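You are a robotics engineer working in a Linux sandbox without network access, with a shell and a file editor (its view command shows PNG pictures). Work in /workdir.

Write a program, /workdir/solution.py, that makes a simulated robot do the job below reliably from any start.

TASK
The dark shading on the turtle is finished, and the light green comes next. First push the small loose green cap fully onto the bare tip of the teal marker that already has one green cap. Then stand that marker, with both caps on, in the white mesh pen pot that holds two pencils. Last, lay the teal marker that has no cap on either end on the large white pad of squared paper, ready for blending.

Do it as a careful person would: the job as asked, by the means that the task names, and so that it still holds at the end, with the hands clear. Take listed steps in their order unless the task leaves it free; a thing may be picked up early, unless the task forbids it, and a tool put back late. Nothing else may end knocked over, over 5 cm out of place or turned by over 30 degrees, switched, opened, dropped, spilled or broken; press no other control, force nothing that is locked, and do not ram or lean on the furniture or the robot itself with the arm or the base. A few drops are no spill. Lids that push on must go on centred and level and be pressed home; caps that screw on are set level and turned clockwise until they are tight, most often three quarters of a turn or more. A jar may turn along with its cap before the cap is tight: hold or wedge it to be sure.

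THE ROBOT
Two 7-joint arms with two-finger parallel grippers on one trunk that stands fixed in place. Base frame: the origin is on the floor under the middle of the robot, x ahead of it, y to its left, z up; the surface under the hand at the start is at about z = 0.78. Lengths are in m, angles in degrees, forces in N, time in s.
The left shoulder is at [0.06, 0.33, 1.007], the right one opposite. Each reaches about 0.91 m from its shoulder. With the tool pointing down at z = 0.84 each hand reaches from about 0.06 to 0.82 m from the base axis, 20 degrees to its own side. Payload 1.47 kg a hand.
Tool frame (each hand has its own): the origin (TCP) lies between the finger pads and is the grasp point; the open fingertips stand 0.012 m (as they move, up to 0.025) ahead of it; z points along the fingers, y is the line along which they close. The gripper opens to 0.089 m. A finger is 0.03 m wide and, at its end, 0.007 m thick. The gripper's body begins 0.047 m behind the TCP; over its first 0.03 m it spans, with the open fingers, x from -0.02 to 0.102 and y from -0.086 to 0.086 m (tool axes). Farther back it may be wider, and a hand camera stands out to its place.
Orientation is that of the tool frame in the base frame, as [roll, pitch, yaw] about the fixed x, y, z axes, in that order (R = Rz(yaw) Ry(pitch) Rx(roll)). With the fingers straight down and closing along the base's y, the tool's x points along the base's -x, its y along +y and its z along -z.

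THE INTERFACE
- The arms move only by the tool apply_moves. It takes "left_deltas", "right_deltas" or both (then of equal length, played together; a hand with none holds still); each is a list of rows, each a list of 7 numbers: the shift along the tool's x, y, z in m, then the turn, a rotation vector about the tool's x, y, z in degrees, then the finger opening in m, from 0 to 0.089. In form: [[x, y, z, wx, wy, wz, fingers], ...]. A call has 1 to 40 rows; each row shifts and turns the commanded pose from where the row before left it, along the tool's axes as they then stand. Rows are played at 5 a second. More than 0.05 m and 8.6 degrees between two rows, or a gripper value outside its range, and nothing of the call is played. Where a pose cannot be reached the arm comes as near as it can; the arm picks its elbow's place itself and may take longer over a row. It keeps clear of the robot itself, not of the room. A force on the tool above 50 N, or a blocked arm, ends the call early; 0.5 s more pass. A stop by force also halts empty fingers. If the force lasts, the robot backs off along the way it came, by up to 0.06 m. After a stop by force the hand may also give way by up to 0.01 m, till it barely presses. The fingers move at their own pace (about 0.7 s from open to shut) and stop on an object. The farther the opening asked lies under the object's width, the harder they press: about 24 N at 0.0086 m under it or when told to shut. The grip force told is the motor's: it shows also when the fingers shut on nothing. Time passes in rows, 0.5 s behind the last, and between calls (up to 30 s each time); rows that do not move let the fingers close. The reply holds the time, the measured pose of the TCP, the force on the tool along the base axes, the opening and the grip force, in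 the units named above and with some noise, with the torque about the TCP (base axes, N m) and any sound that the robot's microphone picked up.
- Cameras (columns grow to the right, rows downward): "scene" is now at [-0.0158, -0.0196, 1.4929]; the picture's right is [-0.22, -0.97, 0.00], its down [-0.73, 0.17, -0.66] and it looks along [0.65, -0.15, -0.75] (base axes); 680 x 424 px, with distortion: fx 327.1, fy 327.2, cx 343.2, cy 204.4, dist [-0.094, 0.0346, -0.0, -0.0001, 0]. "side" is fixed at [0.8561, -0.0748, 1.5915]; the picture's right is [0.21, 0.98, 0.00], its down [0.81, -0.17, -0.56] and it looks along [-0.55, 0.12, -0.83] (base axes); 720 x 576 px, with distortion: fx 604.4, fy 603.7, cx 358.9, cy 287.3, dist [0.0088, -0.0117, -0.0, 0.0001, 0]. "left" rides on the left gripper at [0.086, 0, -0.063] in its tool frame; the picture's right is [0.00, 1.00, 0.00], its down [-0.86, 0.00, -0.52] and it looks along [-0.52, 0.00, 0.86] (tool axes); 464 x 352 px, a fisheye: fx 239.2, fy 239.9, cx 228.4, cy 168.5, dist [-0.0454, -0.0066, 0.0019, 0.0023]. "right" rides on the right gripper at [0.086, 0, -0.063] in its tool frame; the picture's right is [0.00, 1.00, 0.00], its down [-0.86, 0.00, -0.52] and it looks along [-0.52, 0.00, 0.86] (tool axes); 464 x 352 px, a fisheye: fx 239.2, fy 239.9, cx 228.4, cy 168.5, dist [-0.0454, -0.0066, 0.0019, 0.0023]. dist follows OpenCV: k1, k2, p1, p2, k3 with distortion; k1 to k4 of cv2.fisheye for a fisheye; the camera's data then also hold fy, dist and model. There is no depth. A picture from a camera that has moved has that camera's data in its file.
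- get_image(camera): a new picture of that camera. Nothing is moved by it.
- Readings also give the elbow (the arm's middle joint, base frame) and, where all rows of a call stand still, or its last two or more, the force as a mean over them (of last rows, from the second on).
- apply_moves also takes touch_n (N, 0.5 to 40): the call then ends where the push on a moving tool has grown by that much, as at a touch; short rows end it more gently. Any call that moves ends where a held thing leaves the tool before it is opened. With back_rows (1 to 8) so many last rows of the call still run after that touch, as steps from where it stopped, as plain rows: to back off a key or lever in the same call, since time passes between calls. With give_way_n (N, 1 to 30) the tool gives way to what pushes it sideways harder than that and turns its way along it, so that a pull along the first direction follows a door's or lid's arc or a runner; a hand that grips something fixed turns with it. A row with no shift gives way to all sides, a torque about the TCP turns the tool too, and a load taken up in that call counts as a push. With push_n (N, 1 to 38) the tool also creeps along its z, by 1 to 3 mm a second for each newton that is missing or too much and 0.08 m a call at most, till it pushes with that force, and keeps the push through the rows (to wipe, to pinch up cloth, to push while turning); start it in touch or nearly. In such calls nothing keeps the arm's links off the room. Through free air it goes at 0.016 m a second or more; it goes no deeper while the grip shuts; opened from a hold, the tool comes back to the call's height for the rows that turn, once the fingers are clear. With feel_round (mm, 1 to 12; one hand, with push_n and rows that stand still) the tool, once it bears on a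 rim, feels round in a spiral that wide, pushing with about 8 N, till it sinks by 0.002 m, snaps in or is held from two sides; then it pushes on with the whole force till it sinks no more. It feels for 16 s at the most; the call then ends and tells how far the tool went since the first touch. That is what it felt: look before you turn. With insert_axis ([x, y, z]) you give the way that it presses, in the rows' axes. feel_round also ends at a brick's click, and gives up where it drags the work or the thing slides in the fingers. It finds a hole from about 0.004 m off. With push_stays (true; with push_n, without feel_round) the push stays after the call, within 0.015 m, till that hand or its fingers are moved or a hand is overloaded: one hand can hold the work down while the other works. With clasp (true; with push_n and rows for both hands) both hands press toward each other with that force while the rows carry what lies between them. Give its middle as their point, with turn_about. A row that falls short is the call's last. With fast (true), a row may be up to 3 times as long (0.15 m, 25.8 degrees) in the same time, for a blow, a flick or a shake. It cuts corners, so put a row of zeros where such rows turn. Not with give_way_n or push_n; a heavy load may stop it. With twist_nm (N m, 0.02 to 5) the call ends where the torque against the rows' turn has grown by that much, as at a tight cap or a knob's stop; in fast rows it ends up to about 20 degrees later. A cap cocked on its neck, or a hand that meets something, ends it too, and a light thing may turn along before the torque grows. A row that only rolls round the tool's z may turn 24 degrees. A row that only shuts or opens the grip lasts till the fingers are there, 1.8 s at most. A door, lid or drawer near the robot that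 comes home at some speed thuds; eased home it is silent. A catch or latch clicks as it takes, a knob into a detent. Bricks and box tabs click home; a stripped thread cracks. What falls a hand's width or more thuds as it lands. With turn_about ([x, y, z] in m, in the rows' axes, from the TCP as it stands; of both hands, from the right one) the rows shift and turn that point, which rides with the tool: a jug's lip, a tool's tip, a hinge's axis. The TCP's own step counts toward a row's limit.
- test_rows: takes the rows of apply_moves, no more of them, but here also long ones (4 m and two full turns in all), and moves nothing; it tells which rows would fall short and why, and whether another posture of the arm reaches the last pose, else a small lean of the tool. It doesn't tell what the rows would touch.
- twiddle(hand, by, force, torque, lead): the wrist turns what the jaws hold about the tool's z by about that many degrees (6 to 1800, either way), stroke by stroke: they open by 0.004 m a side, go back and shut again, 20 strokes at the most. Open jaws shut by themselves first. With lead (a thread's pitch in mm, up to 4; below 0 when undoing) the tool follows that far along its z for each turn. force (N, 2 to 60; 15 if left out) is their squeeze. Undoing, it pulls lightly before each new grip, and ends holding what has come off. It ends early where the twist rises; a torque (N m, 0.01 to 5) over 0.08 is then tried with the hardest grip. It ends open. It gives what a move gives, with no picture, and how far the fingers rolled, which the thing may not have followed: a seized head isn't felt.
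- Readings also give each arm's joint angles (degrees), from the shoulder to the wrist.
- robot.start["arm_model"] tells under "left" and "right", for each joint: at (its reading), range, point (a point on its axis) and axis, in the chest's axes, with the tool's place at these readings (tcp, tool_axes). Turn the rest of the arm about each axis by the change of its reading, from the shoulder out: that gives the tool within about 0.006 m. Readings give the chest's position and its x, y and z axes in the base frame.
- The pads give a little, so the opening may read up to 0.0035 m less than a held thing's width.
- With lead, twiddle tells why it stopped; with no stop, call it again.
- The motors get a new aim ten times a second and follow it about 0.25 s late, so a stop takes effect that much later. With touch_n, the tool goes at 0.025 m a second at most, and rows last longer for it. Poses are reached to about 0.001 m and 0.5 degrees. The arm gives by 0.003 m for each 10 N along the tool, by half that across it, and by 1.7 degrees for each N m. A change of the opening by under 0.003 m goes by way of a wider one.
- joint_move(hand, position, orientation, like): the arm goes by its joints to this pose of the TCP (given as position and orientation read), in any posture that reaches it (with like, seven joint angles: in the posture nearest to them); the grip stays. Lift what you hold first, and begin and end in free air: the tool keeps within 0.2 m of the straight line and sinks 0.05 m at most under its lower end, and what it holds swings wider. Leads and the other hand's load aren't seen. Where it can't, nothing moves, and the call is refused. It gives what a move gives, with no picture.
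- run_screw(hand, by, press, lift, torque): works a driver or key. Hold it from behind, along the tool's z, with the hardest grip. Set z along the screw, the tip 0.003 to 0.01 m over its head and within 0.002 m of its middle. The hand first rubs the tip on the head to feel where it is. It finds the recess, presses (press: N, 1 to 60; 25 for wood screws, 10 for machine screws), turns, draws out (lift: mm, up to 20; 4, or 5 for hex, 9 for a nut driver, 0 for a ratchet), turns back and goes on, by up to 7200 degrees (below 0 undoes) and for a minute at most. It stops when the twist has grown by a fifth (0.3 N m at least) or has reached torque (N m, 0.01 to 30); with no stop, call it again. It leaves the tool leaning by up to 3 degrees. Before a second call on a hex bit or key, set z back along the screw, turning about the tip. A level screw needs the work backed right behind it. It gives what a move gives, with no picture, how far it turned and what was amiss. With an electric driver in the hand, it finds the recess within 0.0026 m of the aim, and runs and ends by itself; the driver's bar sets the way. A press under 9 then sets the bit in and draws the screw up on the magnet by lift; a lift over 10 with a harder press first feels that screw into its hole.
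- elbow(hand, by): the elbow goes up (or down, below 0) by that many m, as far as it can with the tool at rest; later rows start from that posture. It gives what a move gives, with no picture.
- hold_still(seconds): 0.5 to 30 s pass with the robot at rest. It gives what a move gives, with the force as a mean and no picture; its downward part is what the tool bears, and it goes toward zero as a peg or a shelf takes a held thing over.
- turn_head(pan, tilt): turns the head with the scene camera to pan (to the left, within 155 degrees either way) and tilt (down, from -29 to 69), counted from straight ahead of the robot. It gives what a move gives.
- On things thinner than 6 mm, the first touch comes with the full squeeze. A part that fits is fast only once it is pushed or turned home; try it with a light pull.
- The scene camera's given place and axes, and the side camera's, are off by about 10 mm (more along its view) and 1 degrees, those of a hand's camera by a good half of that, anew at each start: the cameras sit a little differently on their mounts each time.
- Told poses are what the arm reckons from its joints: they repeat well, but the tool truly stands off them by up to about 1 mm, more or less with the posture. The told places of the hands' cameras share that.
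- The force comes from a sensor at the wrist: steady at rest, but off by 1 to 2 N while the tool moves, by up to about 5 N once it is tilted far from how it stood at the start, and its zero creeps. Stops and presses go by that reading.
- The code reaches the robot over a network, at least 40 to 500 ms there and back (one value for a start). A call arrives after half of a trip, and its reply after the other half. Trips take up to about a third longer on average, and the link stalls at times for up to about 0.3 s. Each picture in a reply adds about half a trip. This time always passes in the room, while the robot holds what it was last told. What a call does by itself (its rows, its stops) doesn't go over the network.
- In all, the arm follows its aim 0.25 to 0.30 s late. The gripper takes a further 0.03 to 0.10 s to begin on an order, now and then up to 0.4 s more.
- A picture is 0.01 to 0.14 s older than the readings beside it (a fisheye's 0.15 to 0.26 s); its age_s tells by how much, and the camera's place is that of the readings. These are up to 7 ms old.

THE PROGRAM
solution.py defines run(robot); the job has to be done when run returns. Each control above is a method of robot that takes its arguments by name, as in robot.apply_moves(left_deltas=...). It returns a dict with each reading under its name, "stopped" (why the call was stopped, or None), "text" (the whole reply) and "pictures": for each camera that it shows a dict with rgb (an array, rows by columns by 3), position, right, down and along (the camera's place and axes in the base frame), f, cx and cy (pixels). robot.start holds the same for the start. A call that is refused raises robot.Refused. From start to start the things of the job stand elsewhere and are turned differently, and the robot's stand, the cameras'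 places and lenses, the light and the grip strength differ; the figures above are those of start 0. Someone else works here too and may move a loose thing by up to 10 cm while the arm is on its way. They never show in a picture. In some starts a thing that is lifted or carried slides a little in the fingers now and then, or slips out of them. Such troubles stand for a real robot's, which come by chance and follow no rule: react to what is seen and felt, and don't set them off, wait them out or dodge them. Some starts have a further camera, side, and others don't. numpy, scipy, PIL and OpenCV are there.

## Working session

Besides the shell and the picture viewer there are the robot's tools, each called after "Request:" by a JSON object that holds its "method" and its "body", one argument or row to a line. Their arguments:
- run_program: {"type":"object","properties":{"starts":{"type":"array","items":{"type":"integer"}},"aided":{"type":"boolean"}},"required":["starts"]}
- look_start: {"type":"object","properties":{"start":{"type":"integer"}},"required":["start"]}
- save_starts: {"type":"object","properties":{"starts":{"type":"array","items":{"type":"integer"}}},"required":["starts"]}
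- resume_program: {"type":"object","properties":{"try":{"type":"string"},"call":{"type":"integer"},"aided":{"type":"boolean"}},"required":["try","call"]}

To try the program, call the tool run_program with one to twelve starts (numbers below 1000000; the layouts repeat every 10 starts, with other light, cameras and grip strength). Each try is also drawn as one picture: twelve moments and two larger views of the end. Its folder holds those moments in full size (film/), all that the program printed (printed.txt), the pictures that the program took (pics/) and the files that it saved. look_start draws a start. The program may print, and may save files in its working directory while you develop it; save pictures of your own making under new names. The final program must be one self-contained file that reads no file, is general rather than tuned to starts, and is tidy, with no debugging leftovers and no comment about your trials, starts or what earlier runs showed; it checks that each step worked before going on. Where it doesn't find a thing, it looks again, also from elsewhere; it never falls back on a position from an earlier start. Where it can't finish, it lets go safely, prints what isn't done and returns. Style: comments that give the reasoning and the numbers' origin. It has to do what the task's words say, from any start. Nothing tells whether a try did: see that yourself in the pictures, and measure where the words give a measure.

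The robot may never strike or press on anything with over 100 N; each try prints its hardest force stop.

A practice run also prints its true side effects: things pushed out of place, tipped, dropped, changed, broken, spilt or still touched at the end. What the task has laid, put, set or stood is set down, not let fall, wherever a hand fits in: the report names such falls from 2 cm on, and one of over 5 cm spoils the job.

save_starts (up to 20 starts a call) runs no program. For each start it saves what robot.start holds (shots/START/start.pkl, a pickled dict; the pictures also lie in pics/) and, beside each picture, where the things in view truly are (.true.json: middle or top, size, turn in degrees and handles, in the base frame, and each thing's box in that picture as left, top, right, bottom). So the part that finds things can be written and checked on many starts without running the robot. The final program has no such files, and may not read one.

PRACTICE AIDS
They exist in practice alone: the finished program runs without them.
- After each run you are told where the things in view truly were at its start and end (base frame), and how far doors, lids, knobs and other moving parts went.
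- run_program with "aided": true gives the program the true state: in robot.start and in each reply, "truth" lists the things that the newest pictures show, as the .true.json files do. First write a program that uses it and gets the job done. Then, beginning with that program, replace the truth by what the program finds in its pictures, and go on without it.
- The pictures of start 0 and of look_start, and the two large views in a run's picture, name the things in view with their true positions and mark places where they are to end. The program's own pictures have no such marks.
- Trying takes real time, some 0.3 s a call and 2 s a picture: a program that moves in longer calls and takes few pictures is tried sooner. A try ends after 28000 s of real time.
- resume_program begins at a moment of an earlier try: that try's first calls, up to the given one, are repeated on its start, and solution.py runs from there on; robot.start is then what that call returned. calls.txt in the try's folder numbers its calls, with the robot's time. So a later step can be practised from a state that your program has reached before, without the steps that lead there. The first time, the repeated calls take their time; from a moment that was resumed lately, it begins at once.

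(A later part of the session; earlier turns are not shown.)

```bash
cd /workdir && ls -la . src dev && wc -l src/*.py && cat dev/build.sh && cat src/a_geom.py
```

```text
.:
total 88
drwxr-xr-x  9 agent agent  4096 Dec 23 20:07 .
drwxr-xr-x 22 root  root   4096 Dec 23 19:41 ..
drwxr-xr-x  2 agent agent  4096 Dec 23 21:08 dev
drwxr-xr-x  2 agent agent  4096 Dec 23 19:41 pics
drwxr-xr-x 22 agent agent  4096 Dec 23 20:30 runs
drwxr-xr-x 22 agent agent  4096 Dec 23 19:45 shots
-rw-r--r--  1 agent agent 52560 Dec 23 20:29 solution.py
drwxr-xr-x  2 agent agent  4096 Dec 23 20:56 src
drwxr-xr-x  3 agent agent  4096 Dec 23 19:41 start0
drwxr-xr-x  2 agent agent  4096 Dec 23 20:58 v

dev:
total 140
drwxr-xr-x 2 agent agent 4096 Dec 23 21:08 .
drwxr-xr-x 9 agent agent 4096 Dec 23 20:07 ..
-rw-r--r-- 1 agent agent 2198 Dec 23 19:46 base.py
-rwxr-xr-x 1 agent agent  143 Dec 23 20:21 build.sh
-rw-r--r-- 1 agent agent 4090 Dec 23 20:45 data.py
-rw-r--r-- 1 agent agent 1345 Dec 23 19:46 e1.py
-rw-r--r-- 1 agent agent 1607 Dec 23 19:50 e2.py
-rw-r--r-- 1 agent agent 1756 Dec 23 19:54 e3.py
-rw-r--r-- 1 agent agent 1187 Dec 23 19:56 e4.py
-rw-r--r-- 1 agent agent 2092 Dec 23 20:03 e5.py
-rw-r--r-- 1 agent agent 1747 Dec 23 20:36 inhand.py
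-rw-r--r-- 1 agent agent  493 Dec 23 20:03 log.py
-rw-r--r-- 1 agent agent  575 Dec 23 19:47 mont.py
-rw-r--r-- 1 agent agent  457 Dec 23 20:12 mounts0.pkl
-rw-r--r-- 1 agent agent  905 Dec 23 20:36 pics.py
-rw-r--r-- 1 agent agent  744 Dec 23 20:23 show.py
-rw-r--r-- 1 agent agent  970 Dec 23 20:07 t1.py
-rw-r--r-- 1 agent agent 2124 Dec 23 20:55 t10.py
-rw-r--r-- 1 agent agent 1108 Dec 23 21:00 t11.py
-rw-r--r-- 1 agent agent 1060 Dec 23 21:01 t12.py
-rw-r--r-- 1 agent agent 2023 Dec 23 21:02 t13.py
-rw-r--r-- 1 agent agent  637 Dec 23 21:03 t14.py
-rw-r--r-- 1 agent agent 3066 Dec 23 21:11 t15.py
-rw-r--r-- 1 agent agent 1210 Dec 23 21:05 t16.py
-rw-r--r-- 1 agent agent 1640 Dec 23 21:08 t17.py
-rw-r--r-- 1 agent agent  474 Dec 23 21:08 t18.py
-rw-r--r-- 1 agent agent  766 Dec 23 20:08 t2.py
-rw-r--r-- 1 agent agent 1961 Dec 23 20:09 t3.py
-rw-r--r-- 1 agent agent 2373 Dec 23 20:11 t4.py
-rw-r--r-- 1 agent agent  592 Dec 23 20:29 t5.py
-rw-r--r-- 1 agent agent 2495 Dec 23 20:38 t6.py
-rw-r--r-- 1 agent agent  608 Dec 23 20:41 t7.py
-rw-r--r-- 1 agent agent  466 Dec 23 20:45 t8.py
-rw-r--r-- 1 agent agent 2627 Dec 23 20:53 t9.py
-rw-r--r-- 1 agent agent 3989 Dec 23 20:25 truth.py

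src:
total 92
drwxr-xr-x 2 agent agent  4096 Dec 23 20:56 .
drwxr-xr-x 9 agent agent  4096 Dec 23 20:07 ..
-rw-r--r-- 1 agent agent  7496 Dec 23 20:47 a_geom.py
-rw-r--r-- 1 agent agent 10516 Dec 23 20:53 b_cam.py
-rw-r--r-- 1 agent agent 16739 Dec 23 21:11 c_things.py
-rw-r--r-- 1 agent agent  4099 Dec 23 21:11 d_see.py
-rw-r--r-- 1 agent agent 10265 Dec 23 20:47 e_arm.py
-rw-r--r-- 1 agent agent 21343 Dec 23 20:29 f_job.py
  167 src/a_geom.py
  195 src/b_cam.py
  300 src/c_things.py
   74 src/d_see.py
  204 src/e_arm.py
  423 src/f_job.py
 1363 total
#!/bin/bash
# usage: build.sh [extra dev files]
cd /workdir; cat src/*.py "$@" > solution.py; python -c "import solution" && wc -l solution.py
import functools
import itertools

import cv2
import numpy as np
from scipy import ndimage
from scipy.spatial.distance import cdist
from scipy.spatial.transform import Rotation

# ---------------------------------------------------------------- geometry
# Poses are 4 x 4 matrices in the base frame, lengths are in m.

EX, EY, EZ = np.eye(3)


def unit(v):
    v = np.asarray(v, float)
    return v / (np.linalg.norm(v, axis=-1, keepdims=True) + 1e-12)


def pose(axes=np.eye(3), origin=(0, 0, 0)):
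    T = np.eye(4)
    T[:3, :3], T[:3, 3] = axes, origin
    return T


def shift(v):
    return pose(origin=v)


def turn(axis, degrees):
    return pose(Rotation.from_rotvec(unit(axis) * np.radians(degrees)).as_matrix())


def frame(origin, z, y):
    """The pose at origin with this z axis and with its y axis as near to y as can be."""
    z = unit(z)
    y = unit(y - z * np.dot(y, z))
    return pose(np.column_stack([np.cross(y, z), y, z]), origin)


def nudge(v):
    """The pose made of a shift v[:3] and a rotation vector v[3:6] (radians)."""
    return pose(cv2.Rodrigues(np.asarray(v[3:6], float))[0], v[:3])


def inverse(T):
    return pose(T[:3, :3].T, -T[:3, :3].T @ T[:3, 3])


def apply(T, points):
    """Points given in the axes of T, in the base frame; with a stack of poses, once for each."""
    moved = np.asarray(points, float) @ np.swapaxes(T[..., :3, :3], -1, -2)
    return moved + (T[:3, 3] if T.ndim == 2 else T[:, None, :3, 3])


def heading(degrees):
    """Level unit vectors, counted from the base's x toward its y."""
    a = np.radians(degrees)
    return np.stack([np.cos(a), np.sin(a), np.zeros_like(a)], -1)


def planar(spots, yaws):
    """A stack of level poses: each yaw at each spot."""
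    T = np.tile([turn(EZ, yaw) for yaw in yaws], (len(spots), 1, 1))
    T[:, :3, 3] = np.repeat(spots, len(yaws), 0)
    return T


def difference(A, B):
    """How far pose B is from pose A: (m, degrees)."""
    D = inverse(A) @ B
    return np.linalg.norm(D[:3, 3]), np.degrees(Rotation.from_matrix(D[:3, :3]).magnitude())


def downward(position, yaw, lean=(0, 0)):
    """A tool pose with the fingers down and the camera looking toward the heading yaw.
    lean (degrees) swings the fingers toward the base's x and y."""
    R = Rotation.from_rotvec([lean[1], -lean[0], 0], degrees=True) * Rotation.from_euler("xyz", [180, 0, 180 + yaw], degrees=True)
    return pose(R.as_matrix(), position)


def to_segment(points, a, b):
    """Distances of points from the straight piece a-b."""
    s = np.clip((points - a) @ (b - a) / np.dot(b - a, b - a), 0, 1)
    return np.linalg.norm(points - a - s[..., None] * (b - a), axis=-1)


def climb(score, T, middle, normal, reach, angle, count=5):
    """The best-scoring pose near T on ever finer grids. It slides in the plane with this normal by
    about reach, and turns in it about its own point middle by about angle."""
    for scale in 0.5 ** np.arange(4):
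        steps = np.linspace(-scale, scale, count if scale == 1 else 5)
        plane = frame(apply(T, middle), normal, np.eye(3)[np.abs(normal).argmin()])
        spots = np.array(list(itertools.product(steps * reach, steps * reach, [0])))
        poses = plane @ planar(spots, np.unique(steps * angle)) @ inverse(plane) @ T
        scores = score(poses)
        T = poses[scores.argmax()]
    return scores.max(), T


def robust_fit(residuals, x, spread, tolerance, steps=4):
    """Gauss-Newton fit of x, which is expected at 0 within spread. The residuals come in units of
    their noise; those well beyond tolerance are mismatches and count little."""
    for _ in range(steps):
        r = residuals(x)
        J = np.column_stack([(residuals(x + 0.01 * d) - r) / 0.01 for d in np.diag(spread)])
        weight = 1 / (1 + (r / tolerance) ** 2)
        x = x - spread * np.linalg.solve(J.T * weight @ J + np.eye(len(x)), J.T @ (weight * r) + x / spread)
    return x


# ---------------------------------------------------------------- arm kinematics

class Chain:
    """The joints of one arm, from robot.start["arm_model"]; works on many postures at once."""

    def __init__(self, model, chest):
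        self.zero = np.radians(model["at"])
        self.limits = np.array(model["range"])
        self.points = apply(chest, model["point"])
        self.axes = unit(model["axis"]) @ chest[:3, :3].T
        self.tool = chest @ pose(Rotation.from_matrix(np.transpose(model["tool_axes"])).as_matrix(), model["tcp"])

    def forward(self, q):
        """Tool poses, joint places and joint axes for postures q (n x 7, radians)."""
        R, t = np.tile(np.eye(3), (len(q), 1, 1)), np.zeros((len(q), 3))
        points, axes = [], []
        for i in range(7):
            points.append(R @ self.points[i] + t)
            axes.append(R @ self.axes[i])
            R = R @ Rotation.from_rotvec((q[:, i:i + 1] - self.zero[i]) * self.axes[i]).as_matrix()
            t = points[-1] - R @ self.points[i]
        T = np.tile(np.eye(4), (len(q), 1, 1))
        T[:, :3, :3], T[:, :3, 3] = R @ self.tool[:3, :3], R @ self.tool[:3, 3] + t
        return T, np.stack(points, 1), np.stack(axes, 1)

    def solve(self, goals, start):
        """Postures for tool poses, and a strain for each: about 0 if easy, infinite if out of reach.
        The arm has a joint to spare and moves its joints as little as it can, so the posture
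        nearest to start is the one it will take. Postures are in degrees."""
        goals, start = np.array(goals), np.radians(start)
        q = np.tile(start, (len(goals), 1))
        # A first guess: swing the shoulder toward the goal and leave the rest of the turn to the last joint.
        out, now = goals[:, :2, 3] - self.points[0, :2], self.forward(q[:1])[0][0, :2, 3] - self.points[0, :2]
        q[:, 0] += self.axes[0, 2] * (np.arctan2(out[:, 1], out[:, 0]) - np.arctan2(now[1], now[0]))
        T, _, axes = self.forward(q)
        D = T[:, :3, :3].transpose(0, 2, 1) @ goals[:, :3, :3]
        q[:, 6] += np.sum(axes[:, 6] * T[:, :3, 2], 1) * np.arctan2(D[:, 1, 0] - D[:, 0, 1], D[:, 0, 0] + D[:, 1, 1])
        lever, pull = 0.2, 0.003 ** 2  # weigh a turn against a shift, and staying near start against both
        for _ in range(22):
            q[:, 6] = (q[:, 6] + np.pi) % (2 * np.pi) - np.pi
            T, points, axes = self.forward(q)
            spin = Rotation.from_matrix(goals[:, :3, :3] @ T[:, :3, :3].transpose(0, 2, 1)).as_rotvec()
            miss = np.hstack([goals[:, :3, 3] - T[:, :3, 3], lever * spin])
            Jt = np.concatenate([np.cross(axes, T[:, None, :3, 3] - points), lever * axes], 2)
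            damping = 3 * pull + 0.3 * np.sum(miss ** 2, 1)
            q = q + np.linalg.solve(Jt @ Jt.transpose(0, 2, 1) + damping[:, None, None] * np.eye(7),
                                    Jt @ miss[..., None] + pull * (start - q)[..., None])[..., 0]
        q = np.degrees(q)
        # Degrees to spare before a joint's end, or before the straight wrist, where joints 5 and 7 whirl.
        spare = np.minimum(np.minimum(q - self.limits[:, 0], self.limits[:, 1] - q).min(1), np.abs(q[:, 5]))
        # Shoulder to wrist is 0.649 m with the arm straight; it moves badly over the last few cm.
        stretch = np.linalg.norm(points[:, 4] - points[:, 0], axis=1)
        strain = 3 * np.maximum(0, 1 - spare / 35) ** 2 + (np.maximum(0, stretch - 0.58) / 0.05) ** 2
        strain[(np.linalg.norm(miss, axis=1) > 0.002) | (spare < 4) | (stretch > 0.638)] = np.inf
        return q, strain
```

```bash
cd /workdir && cat src/b_cam.py
```

```text
# ---------------------------------------------------------------- cameras

TEAL, GREEN, WHITE, RED = range(4)


def ramp(value, none, full):
    return np.clip((value - none) / (full - none), 0, 1)


def log_colour(rgb):
    """log(R / G), log(B / G) and log G: light and shade change only the last. 6 tames the grain of black."""
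    r, g, b = np.moveaxis(np.log(rgb + 6), -1, 0)
    return np.stack([r - g, b - g, g], -1)


def wood_tint(views, table):
    """The middling colour of the work area, which is the wood's as this camera renders it."""
    points = Chart((0.3, -0.45), (0.7, 0.45), table, 0.005).points
    return np.median(np.vstack([log_colour(view.sample(points)[view.shows(points)]) for view in views]), 0)


class View:
    """One picture with its camera. mount is what calibration found to add to the told pose, tint is
    the wood's colour in this camera, screens are boxes (pose, corner, opposite corner) that hide things."""

    def __init__(self, picture, mount=np.eye(4), tint=None, screens=()):
        self.rgb, self.tint, self.screens = np.asarray(picture["rgb"], np.float32), tint, screens
        axes = np.column_stack([picture["right"], picture["down"], picture["along"]])
        self.told = pose(Rotation.from_matrix(axes).as_matrix(), picture["position"])
        self.pose = self.told @ mount
        self.focal = np.array([picture["f"], picture.get("fy", picture["f"])])
        self.centre = np.array([picture["cx"], picture["cy"]])
        self.dist = np.concatenate([picture.get("dist", []), np.zeros(5)])
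        self.fisheye = picture.get("model") == "fisheye"

    def colours(self):
        """How surely each pixel is TEAL, GREEN, WHITE and RED, from 0 to 1. With white paper at (0, 0),
        (log R/G, log B/G) measures (0.18, -0.19) for the wood, (-0.1 to -0.8, 0.1) for a barrel,
        (-0.3, -1) for a cap and (1, -0.1) for the red pencil."""
        u, v, light = np.moveaxis(log_colour(cv2.GaussianBlur(self.rgb, (0, 0), 0.6)) - self.tint, -1, 0)
        # The exposure changes from picture to picture, so brightness is counted from the wood in this one.
        light = light - np.median(np.append(light[np.hypot(u, v) < 0.08], 0))
        u, v = u + 0.18, v - 0.19
        teal = ramp(u, -0.02, -0.18) * ramp(v, -0.32, -0.18) * ramp(light, 0.35, 0.05) * ramp(light, -2.2, -1.8)
        green = ramp(v, -0.25, -0.55) * ramp(u, 0.02, -0.12)
        white = ramp(light + v, -0.15, 0.35) * ramp(np.hypot(u, v), 0.24, 0.12)
        return np.float32(np.stack([teal, green, white, ramp(u, 0.3, 0.6) * ramp(v, -0.45, -0.3)], -1))

    def _stretch(self, angle):
        k = self.dist
        return angle * (1 + k[0] * angle ** 2 + k[1] * angle ** 4 + k[2] * angle ** 6 + k[3] * angle ** 8)

    def project(self, points):
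        """Pixels of points; far outside the picture for those the lens doesn't take in."""
        P = (np.asarray(points) - self.pose[:3, 3]) @ self.pose[:3, :3]
        radius = np.linalg.norm(P[..., :2], axis=-1, keepdims=True) + 1e-12
        angle = np.arctan2(radius, P[..., 2:])
        if self.fisheye:
            flat = P[..., :2] / radius * self._stretch(angle)
        else:
            k1, k2, p1, p2, k3 = self.dist[:5]
            x, y = np.moveaxis(P[..., :2] / np.maximum(P[..., 2:], 1e-3), -1, 0)
            r2 = x * x + y * y
            gain = 1 + r2 * (k1 + r2 * (k2 + r2 * k3))
            flat = np.stack([x * gain + 2 * p1 * x * y + p2 * (r2 + 2 * x * x),
                             y * gain + p1 * (r2 + 2 * y * y) + 2 * p2 * x * y], -1)
        # The fisheyes' image circle ends a little over 1 rad from the axis.
        return np.where(angle < 1.02, flat * self.focal + self.centre, -1e3)

    def rays(self, pixels):
        """Directions of a fisheye's pixels in the camera's own axes."""
        flat = (pixels - self.centre) / self.focal
        radius = np.linalg.norm(flat, axis=-1, keepdims=True) + 1e-12
        angles = np.linspace(0, 1.4, 700)
        angle = np.interp(radius, self._stretch(angles), angles)
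        return np.concatenate([flat / radius * np.sin(angle), np.cos(angle)], -1)

    def depth(self):
        """How far each pixel sees before a screen is in the way; 0 along the picture's border."""
        depth = np.pad(np.full(np.array(self.rgb.shape[:2]) - 6, 9, np.float32), 3)
        if self.screens:
            rays = np.float32(self.rays(np.indices(depth.shape[::-1]).T)).reshape(-1, 3).T
        for T, low, high in self.screens:
            camera = np.float32(inverse(T) @ self.pose)
            a, b = (np.float32([low, high])[..., None] - camera[:3, 3:]) / (camera[:3, :3] @ rays + 1e-9)
            enter, leave = np.minimum(a, b).max(0), np.maximum(a, b).min(0)
            depth = np.minimum(depth, np.where((0 < enter) & (enter < leave), enter, 9).reshape(depth.shape))
        return depth

    def shows(self, points):
        """Which points lie in the picture and aren't behind a screen."""
        return self.sample(points, cv2.erode(self.depth, np.ones((3, 3)))) > np.linalg.norm(points - self.pose[:3, 3], axis=-1)

    def sample(self, points, image=None):
        """The picture's colours (or another image's values) where these points appear."""
        return pick(self.rgb if image is None else image, self.project(points))


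def pick(image, pixels):
    """Bilinear values of an image at pixels (... x 2); 0 outside."""
    grid = np.asarray(pixels, np.float32)
    flat = grid.reshape(-1, 2)
    padded = np.resize(flat, (len(flat) // 512 + 1, 512, 2))  # cv2.remap limits each side's length
    values = cv2.remap(image, padded, None, cv2.INTER_LINEAR)
    return values.reshape((-1,) + image.shape[2:])[:len(flat)].reshape(grid.shape[:-1] + image.shape[2:])


class Chart:
    """A level grid of points (rows along x, columns along y) on which pictures are laid flat."""

    def __init__(self, low, high, z, step):
        self.low, self.step, self.z = np.asarray(low, float), step, z
        count = np.round((np.asarray(high) - self.low) / step).astype(int) + 1
        self.points = self.place(np.moveaxis(np.indices(count), 0, -1))

    def place(self, cells):
        xy = self.low + np.asarray(cells) * self.step
        return np.concatenate([xy, np.full(xy.shape[:-1] + (1,), self.z)], -1)


def match_grain(a, b, table, reach):
    """Rays of two views that meet the same bit of wood grain, found by correlating patches of
    both pictures laid flat on the table; reach is the largest shift looked for, in chart cells."""
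    middle = (a.pose[:2, 3] + b.pose[:2, 3]) / 2
    chart = Chart(middle - 0.3, middle + 0.3, table, 0.0012)
    flat, both = [], True
    for view in (a, b):
        pixels = view.project(chart.points)
        grey = np.log(pick(view.rgb, pixels).mean(-1) + 20)
        flat.append(cv2.GaussianBlur(grey, (0, 0), 0.9) - cv2.GaussianBlur(grey, (0, 0), 5))
        # The camera's own fingers begin just under the picture's middle.
        both = both & np.all((pixels > 2) & (pixels < [view.rgb.shape[1] - 3, view.centre[1] + 0.12 * view.focal[1]]), -1)
    half = 16
    rim = half + reach
    both = ndimage.minimum_filter(both, 2 * half + 5)
    here, there = [], []
    for i, j in itertools.product(range(rim, len(both) - rim, 14), repeat=2):
        if not both[i, j]:
            continue
        score = cv2.matchTemplate(flat[1][i - rim:i + rim + 1, j - rim:j + rim + 1],
                                  flat[0][i - half:i + half + 1, j - half:j + half + 1], cv2.TM_CCOEFF_NORMED)
        u, v = np.unravel_index(score.argmax(), score.shape)
        if score[u, v] < 0.65 or min(u, v) == 0 or max(u, v) == 2 * reach:
            continue
        s = score[u - 1:u + 2, v - 1:v + 2]
        twist = (s[2, 2] - s[2, 0] - s[0, 2] + s[0, 0]) / 4
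        bend = np.array([[s[2, 1] - 2 * s[1, 1] + s[0, 1], twist], [twist, s[1, 2] - 2 * s[1, 1] + s[1, 0]]])
        if np.linalg.eigvalsh(bend).max() > -0.03:  # a patch with one straight edge slides along it
            continue
        here.append([i, j])
        there.append([i + u - reach, j + v - reach] - np.linalg.solve(bend, [s[2, 1] - s[0, 1], s[1, 2] - s[1, 0]]) / 2)
    return [unit(apply(inverse(view.pose), chart.place(np.reshape(cells, (-1, 2))))) for view, cells in ((a, here), (b, there))]


def calibrate(groups, table):
    """Finds how each hand camera truly sits, and the table's height, from groups of views of the
    table (one group a camera): only the right values make the grain of all views coincide.
    Gives the mounts, the height and for each camera the number of patches that agree."""
    views = [(k, view) for k, group in enumerate(groups) for view in group]
    # The unknowns and their told errors: each mount (6 mm, 0.6 degrees), each view's arm pose
    # (under 1 mm) and last the table's height.
    spread = np.array([0.006, 0.006, 0.006, 0.01, 0.01, 0.01] * len(groups)
                      + [0.0004, 0.0004, 0.0004, 0.001, 0.001, 0.001] * len(views) + [0.003])
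    x = np.zeros(len(spread))

    def poses(x):
        parts = [nudge(v) for v in x[:-1].reshape(-1, 6)]
        return [view.told @ parts[k] @ parts[len(groups) + i] for i, (k, view) in enumerate(views)]

    def misses(x):
        """Where the two rays of each match meet the table apart, in pixels (of about 1/240 rad)."""
        found, Ts = [], poses(x)
        for pair, rays in matches:
            ends, heights = [], [Ts[i][2, 3] - table - x[-1] for i in pair]
            for i, ray, height in zip(pair, rays, heights):
                d = ray @ Ts[i][:3, :3].T
                ends.append(Ts[i][:2, 3] - d[:, :2] * height / d[:, 2:])
            found.append((ends[0] - ends[1]) / np.mean(heights) * 240)
        return found

    pairs = [(i, j) for i, j in itertools.combinations(range(len(views)), 2) if views[i][0] == views[j][0]]
    for reach, noises in ((28, (10, 3, 1)), (6, (1, 0.5)), (3, (0.5,))):
        matches = [((i, j), match_grain(views[i][1], views[j][1], table + x[-1], reach)) for i, j in pairs]
        for noise in noises:
            x = robust_fit(lambda v: np.concatenate(misses(v)).ravel() / noise, x, spread, 1, 3)
        for (_, view), T in zip(views, poses(x)):
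            view.pose = T
    agreed = np.zeros(len(groups), int)
    for ((i, _), _), miss in zip(matches, misses(x)):
        agreed[views[i][0]] += np.sum(np.linalg.norm(miss, axis=1) < 0.8)
    return [nudge(v) for v in x[:6 * len(groups)].reshape(-1, 6)], table + x[-1], agreed
```

```bash
cd /workdir && cat src/c_things.py
```

```text
# ---------------------------------------------------------------- the things and how they look
# Sizes were measured in calibrated close-up pictures. A marker's z axis points to its brush tip
# from the shoulder of its barrel. A cap's points from its mouth to its closed end, so a cap that
# is fully on has the same pose as its marker.

HALF = 0.0066  # barrel and caps are rounded squares, twice this across
CAP_LENGTH, BARREL_LENGTH, TIP_LENGTH = 0.035, 0.089, 0.029
POT_RADIUS, POT_HEIGHT, POT_FLOOR = 0.0395, 0.0973, 0.004  # to the middle of the rim's 4 mm wire
PENCIL_LENGTH, PENCIL_RADIUS = 0.172, 0.004
PAD_SIDE, PAD_HEIGHT = 0.188, 0.004
CARD_LENGTH, CARD_WIDTH, TURTLE = 0.208, 0.066, 0.06  # the green shell is this far from the card's middle
WORK_AREA = (0.2, -0.6), (0.84, 0.6)  # from the table's front edge to the end of the arms' reach

# Parts of a pen-like thing: (from z, to z, half width there, half width here, colour).
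CAP_PARTS = [(0, CAP_LENGTH, HALF, HALF, GREEN)]
BARREL = [(-BARREL_LENGTH, 0, HALF, HALF, TEAL)]
BRUSH_END = [(0, 0.012, 0.0047, 0.0047, TEAL), (0.012, 0.019, 0.0047, 0.0027, TEAL), (0.019, TIP_LENGTH, 0.0027, 0.0006, GREEN)]
FINE_END = [(-0.115, -0.108, 0.001, 0.0025, GREEN), (-0.108, -0.103, 0.0025, 0.0047, TEAL), (-0.103, -BARREL_LENGTH, 0.0047, 0.0047, TEAL)]
FINE_CAP = [(-BARREL_LENGTH - CAP_LENGTH, -BARREL_LENGTH, HALF, HALF, GREEN)]


def move_balls(T, balls):
    return np.column_stack([apply(T, balls[:, :3]), balls[:, 3]])


def on_section(direction, half):
    """Points of a pen's section |x|^p + |y|^p = half^p: a rounded square (p = 4), but round (p = 2) toward the tips."""
    p = np.where(half < HALF, 2, 4)
    return direction * half / np.sum(np.abs(direction) ** p, -1, keepdims=True) ** (1 / p)


def spots_of(colour, view, z, step, spread=2):
    """The points of a level grid over the work area where the picture has this colour within spread steps."""
    points = Chart(*WORK_AREA, z, step).points
    return points[ndimage.maximum_filter(view.sample(points, view.colours)[..., colour], spread) > 0.4]


def mean_in_sight(values, shown, least=1):
    """The mean of the values in sight along the last axis; thinned with zeros if fewer than least are."""
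    return np.sum(values * shown, -1) / np.maximum(np.sum(shown, -1), least)


class Thing:
    """Something of the job. Each kind offers guesses(), a stack of poses at which a picture might show
    it, which are good to play degrees; score(), how well the picture bears each out, from 0 to 1, where
    sure is above what anything else on the table reaches; and study(), to take in the details."""
    middle = np.zeros(3)

    def __init__(self, name):
        self.name = name
        self.pose = None  # while its place isn't known
        self.clue = None  # where it was last, or where the head's camera saw it
        self.views = []  # the last pictures that showed it, since it was last touched

    def balls(self):
        """Rows of x, y, z, radius that cover what of it stands in a hand's way."""
        return np.zeros((0, 4))

    def lose(self):
        self.pose, self.clue, self.views = None, apply(self.pose, self.middle), []


class Pen(Thing):
    """A marker."""
    play, sure = 4, 0.45

    def __init__(self, name, parts):
        super().__init__(name)
        self.parts = parts

    @property
    def ends(self):
        return self.parts[0][0], self.parts[-1][1]

    @property
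    def middle(self):
        return EZ * np.mean(self.ends)

    def own_balls(self):
        low, high = self.ends
        z = np.linspace(low + HALF, high - HALF, int((high - low) / 0.012) + 1)
        return np.column_stack([0 * z, 0 * z, z, 0 * z + HALF])

    def balls(self):
        return move_balls(self.pose, self.own_balls())

    def profile(self, z):
        """Half widths and colours at these places along it."""
        start, end, wide, narrow, colour = np.array(self.parts)[np.searchsorted([part[1] for part in self.parts[:-1]], z)].T
        return wide + (narrow - wide) * (z - start) / (end - start), colour.astype(int)

    def lying(self, spots, yaws):
        return planar(spots, yaws) @ frame([0, 0, 0], EX, EY) @ shift(-self.middle)

    def guesses(self, view, table):
        poses = self.lying(spots_of(TEAL, view, table + HALF, 0.004), np.arange(0, 360, 6))
        z = np.linspace(*self.ends, 10)[1:-1]
        spine = view.sample(apply(poses, np.outer(z, EZ)), view.colours)[:, np.arange(len(z)), self.profile(z)[1]]
        return poses[spine.mean(1) > 0.35]

    def outline(self, poses, view):
        """Its outline in a view, for a stack of poses: the points and the way outward at each, in its own
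        axes, then their colours and which of them belong to its two ends."""
        eye = np.einsum("nij,ni->nj", poses[:, :3, :3], view.pose[:3, 3] - poses[:, :3, 3])[:, None]
        near = unit(eye * [1, 1, 0])
        across = np.cross(EZ, near)
        points, outward, colours = [], [], []
        z = np.linspace(self.ends[0] + 0.002, self.ends[1] - 0.002, 32)
        half, colour = self.profile(z)
        for way in (1, -1):
            normal = unit(way * across + near * HALF / np.linalg.norm(eye[..., :2], axis=-1, keepdims=True))
            # The line of sight grazes a rounded square toward the cube root of its normal.
            points.append(on_section(np.where(half[:, None] < HALF, normal, np.cbrt(normal)), half[:, None]) + np.outer(z, EZ))
            outward.append(normal + 0 * points[-1])
            colours.append(colour)
        seams = [(part[1], 1) for part, after in zip(self.parts, self.parts[1:]) if part[4] != after[4]]
        spread = np.linspace(-0.6, 0.6, 5)[:, None]
        for z, way in [(self.ends[0], -1), (self.ends[1], 1)] + seams:
            half, colour = self.profile(np.full(len(spread), z))
            # An end whose face is in sight has its outline on the far side.
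            facing = (z in self.ends) & ((eye[..., 2:] - z) * way > 0)
            points.append(on_section(np.where(facing, -near, near) + across * spread, half[:, None]) + z * EZ)
            outward.append(way * unit(np.cross(eye - points[-1], across)))
            colours.append(colour)
        piece = np.repeat(np.arange(len(colours)), [len(colour) for colour in colours])
        return np.hstack(points), np.hstack(outward), np.hstack(colours), (piece == 2) | (piece == 3)

    def score(self, poses, view, alone=True):
        """Its colours have to show inside its outline and to stop there. Each quarter of its length has
        to fit and nothing may go on beyond its ends, or one marker or cap would pass for the other;
        but not so where it isn't alone: in fingers or in the pot."""
        points, outward, colour, end = self.outline(poses, view)
        rim = apply(poses, points)
        pixels = view.project(rim)
        step = view.project(apply(poses, points + outward * 0.001)) - pixels  # for 1 mm
        blur, index = unit(step), np.arange(len(colour))
        half = self.profile(points[0, :, 2])[0]
        fit = gloss = goes_on = 0
        for margin in (0.5, 1.5, 3.5):  # mm: wide margins find it, narrow ones place it
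            inside = pick(view.colours, pixels - np.minimum(margin, half[:, None] * 1000) * step - 0.5 * blur)
            outside = pick(view.colours, pixels + margin * step + 1.5 * blur)
            fit += inside[:, index, colour] * (1 - outside[:, index, colour]) / 3
            gloss += inside[..., WHITE] / 3
            goes_on += outside[:, end][..., [TEAL, GREEN]].max(-1).mean(1) / 3
        # A point counts for the length of outline it stands for; thin tips blur away and count less.
        weight = np.linalg.norm(np.gradient(pixels, axis=1), axis=-1)
        weight = np.minimum(weight, 2 * np.median(weight, 1, keepdims=True) + 1) * half / HALF
        # Gloss turns the plastic white, which speaks neither for it nor against it.
        seen = weight * view.shows(rim + unit(view.pose[:3, 3] - rim) * 0.003) * (1 - 0.8 * gloss)
        fit = np.minimum(fit / (1 - 0.8 * gloss), 1)
        whole = mean_in_sight(fit, seen, weight.sum(1) * (0.7 if alone else 0.15) + 1)
        if not alone:
            return whole
        quarter = np.minimum(np.interp(points[0, :, 2], self.ends, [0, 4]).astype(int), 3) == np.arange(4)[:, None]
        doubt = 0.15 * weight @ quarter.T + 0.1
        quarters = ((fit * seen) @ quarter.T + 0.7 * whole[:, None] * doubt) / (seen @ quarter.T + doubt)
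        return (whole + quarters.min(1)) / 2 * (1 - goes_on)

    def study(self, view):
        """Places it exactly. It may lie a little high or aslant, as on the pad or on a card."""
        play = [0.004, 0.004, 0.002, 0.015, 0.015, np.radians(self.play)]
        self.pose, = fit_outlines([(self, shift(apply(self.pose, self.middle)), play)], [view])


class Cap(Pen):
    """A loose cap, which may stand or lie."""
    play, sure = 24, 0.65

    def __init__(self, name):
        super().__init__(name, CAP_PARTS)

    def guesses(self, view, table):
        return np.concatenate([self.lying(spots_of(GREEN, view, table + HALF, 0.004), np.arange(0, 180, 20)),
                               planar(spots_of(GREEN, view, table + CAP_LENGTH / 2, 0.004, 5), [0]) @ shift(-self.middle)])

    def grooves(self, view):
        """How much darker thin lines are where its three grooves belong, 22 to 28 mm from the mouth,
        than at the other end. Grooves give 0.01 to 0.1, plain plastic about 0.001."""
        near = unit(apply(inverse(self.pose), view.pose[:3, 3]) * [1, 1, 0])
        z = np.linspace(0, CAP_LENGTH, 141)
        skin = on_section(near + np.cross(EZ, near) * np.linspace(-0.6, 0.6, 9)[:, None], HALF)[:, None] + np.outer(z, EZ)
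        lines = ndimage.black_tophat(log_colour(view.sample(apply(self.pose, skin)))[..., 2].mean(0), 13)
        return (lines - lines[::-1])[(z > 0.0205) & (z < 0.0295)].mean()

    def study(self, view):
        """Its outline is the same from both ends; the grooves tell them apart. Seen steeply, as on a cap
        that stands, they may not show at all, but a cap hardly ever comes to stand mouth up."""
        super().study(view)
        if sum(map(self.grooves, self.views)) + 0.02 * self.pose[2, 2] < 0:
            self.pose = self.pose @ shift(EZ * CAP_LENGTH) @ turn(EY, 180)


class Pot(Thing):
    """The pen pot: its pose is on the table under its middle, its pencils are pairs of end points in its axes."""
    middle, play, sure = EZ * POT_HEIGHT / 2, 0, 0.45
    pencils = ()

    def balls(self):
        ring = heading(np.arange(0, 360, 12)) * POT_RADIUS
        wall = np.concatenate([ring + EZ * z for z in POT_HEIGHT * np.array([1, 0.7, 0.4, 0.1])])
        parts = [np.insert(wall, 3, 0.002, 1)]
        parts += [np.insert(np.linspace(*ends, 22), 3, PENCIL_RADIUS, 1) for ends in self.pencils]
        return move_balls(self.pose, np.concatenate(parts))

    def guesses(self, view, table):
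        return planar(spots_of(WHITE, view, table, 0.004, 11), [0])

    def score(self, poses, view):
        """The mesh hardly shows; the rim is a white ring and the foot a white disc."""
        ring = heading(np.arange(0, 360, 10))

        def white(radius, z):
            return view.sample(apply(poses, ring * radius + EZ * z), view.colours)[..., WHITE]

        def band(z, values):
            return mean_in_sight(values, view.shows(apply(poses, ring * POT_RADIUS + EZ * z)), 24)

        rim = white(POT_RADIUS, POT_HEIGHT) - (white(POT_RADIUS + 0.005, POT_HEIGHT) + white(POT_RADIUS - 0.005, POT_HEIGHT)) / 2
        foot = white(POT_RADIUS - 0.001, 0.009) - white(POT_RADIUS + 0.006, 0.006)  # its wall is 9 mm high
        return np.sqrt(np.maximum(band(POT_HEIGHT, rim), 0) * np.maximum(band(0, foot), 0))

    def study(self, view):
        """Finds the red and the green pencil, which lean side by side from the floor's edge over the
        opposite rim. Keeps what it knew if they don't show well."""
        reach = POT_RADIUS - 0.0045 - PENCIL_RADIUS
        offsets, yaws = np.arange(-0.016, 0.0161, 0.002), np.arange(0, 360, 3)
        chord = np.sqrt(reach ** 2 - offsets ** 2)
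        feet = np.column_stack([-chord, offsets, 0 * chord + POT_FLOOR + PENCIL_RADIUS])
        slopes = unit(np.column_stack([2 * chord, 0 * chord, POT_HEIGHT - feet[:, 2]]))
        # The mesh pales their lower parts, and their upper ends are sharpened.
        points = feet[:, None] + slopes[:, None] * np.linspace(0.04, PENCIL_LENGTH - 0.025, 16)[:, None]
        points = apply(self.pose @ planar([np.zeros(3)], yaws), points.reshape(-1, 3)).reshape(len(yaws), len(offsets), -1, 3)
        across = np.cross(unit(points - view.pose[:3, 3]), unit(points[:, :, -1:] - points[:, :, :1]))
        stripes = [view.sample(points + unit(across) * by, view.colours) for by in (-0.002, 0.002, -0.008, 0.008)]
        # A pencil that points at the camera would fit any speck of its colour, so its seen length counts too.
        fit = (stripes[0] + stripes[1]) / 2 * (1 - (stripes[2] + stripes[3]) / 2) * ramp(np.linalg.norm(across, axis=-1, keepdims=True), 0, 0.6)
        fit = np.array([mean_in_sight(fit[..., colour], view.shows(points), 12) for colour in (RED, GREEN)])
        # Seen from the side, the offset across the pot hardly shows; small ones are likelier.
        fit -= 300 * offsets ** 2
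        both = fit.max(2).sum(0)
        if both.max() > 0.6:
            spin = turn(EZ, yaws[both.argmax()])
            self.pencils = [apply(spin, [feet[i], feet[i] + slopes[i] * PENCIL_LENGTH]) for i in fit[:, both.argmax()].argmax(1)]


def border(length, width):
    """Points round a level rectangle, and the way outward at each."""
    steps = np.linspace(-0.46, 0.46, 10)[:, None]
    sides = [(out, np.cross(EZ, out)) for out in (EX, EY, -EX, -EY)]
    return (np.vstack([(out / 2 + along * steps) * [length, width, 0] for out, along in sides]),
            np.repeat([out for out, _ in sides], len(steps), 0))


def paper_edge(view, poses, points, outward, creamier):
    """How well each point lies on the edge of white paper, which may lie on other paper that is
    less creamy (creamier = 1) or more so (-1); pad and card differ by 0.04 in log(R / B)."""
    pixels = [view.project(apply(poses, points + outward * way)) for way in (-1, 1)]
    white = [pick(view.colours, at)[..., WHITE] for at in pixels]
    cream = [log_colour(pick(view.rgb, at)) @ [1, -1, 0] for at in pixels]
    return white[0] * np.maximum(1 - white[1], 0.6 * ramp(creamier * (cream[0] - cream[1]), 0.01, 0.04))


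class Pad(Thing):
    """The pad: its pose is at the middle of its top, card is the pose of the turtle card in its axes."""
    play, sure = 5, 0.6
    card = None

    def guesses(self, view, table):
        return planar(spots_of(WHITE, view, table + PAD_HEIGHT, 0.012, 5), np.arange(0, 90, 10))

    def score(self, poses, view):
        """A white square of its size, with the turtle on it and with wood or creamier card round it."""
        points, outward = border(PAD_SIDE, PAD_SIDE)
        # Wide margins find it, narrow ones place it.
        edge = np.mean([paper_edge(view, poses, points, outward * margin, -1) for margin in (0.003, 0.007, 0.013)], 0)
        edge *= view.sample(apply(poses, points * 0.7), view.colours)[..., WHITE]
        face = apply(poses, Chart((-0.08, -0.08), (0.08, 0.08), 0, 0.02).points.reshape(-1, 3))
        turtle = view.sample(face, view.colours)[..., GREEN].max(1)
        return mean_in_sight(edge, view.shows(apply(poses, points)), 30) * (0.7 + 0.3 * (turtle > 0.5))

    def study(self, view):
        """Finds the card by the turtle's shell and by its edges, in the best of the last pictures."""
        points, outward = border(CARD_LENGTH, CARD_WIDTH)
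        ring = heading(np.arange(0, 360, 30))

        def score(poses, view):
            green = [view.sample(apply(poses, EX * TURTLE + ring * radius), view.colours)[..., GREEN].mean(1) for radius in (0.01, 0.019)]
            edge = paper_edge(view, poses, points, outward * 0.004, 1) + view.sample(apply(poses, points * 0.9), view.colours)[..., WHITE]
            return (green[0] - green[1]) * mean_in_sight(edge / 2, view.shows(apply(poses, points)), 36)

        best, self.card = 0.3, None
        for view in self.views:
            shells = spots_of(GREEN, view, self.pose[2, 3], 0.005)
            poses = planar(shells[np.linalg.norm(shells - self.pose[:3, 3], axis=1) < PAD_SIDE * 0.7], np.arange(0, 360, 5)) @ shift(-EX * TURTLE)
            if len(poses):
                fit, T = climb(lambda stack: score(stack, view), poses[score(poses, view).argmax()], self.middle, EZ, 0.004, 3)
                if fit > best:
                    best, self.card = fit, inverse(self.pose) @ T
```

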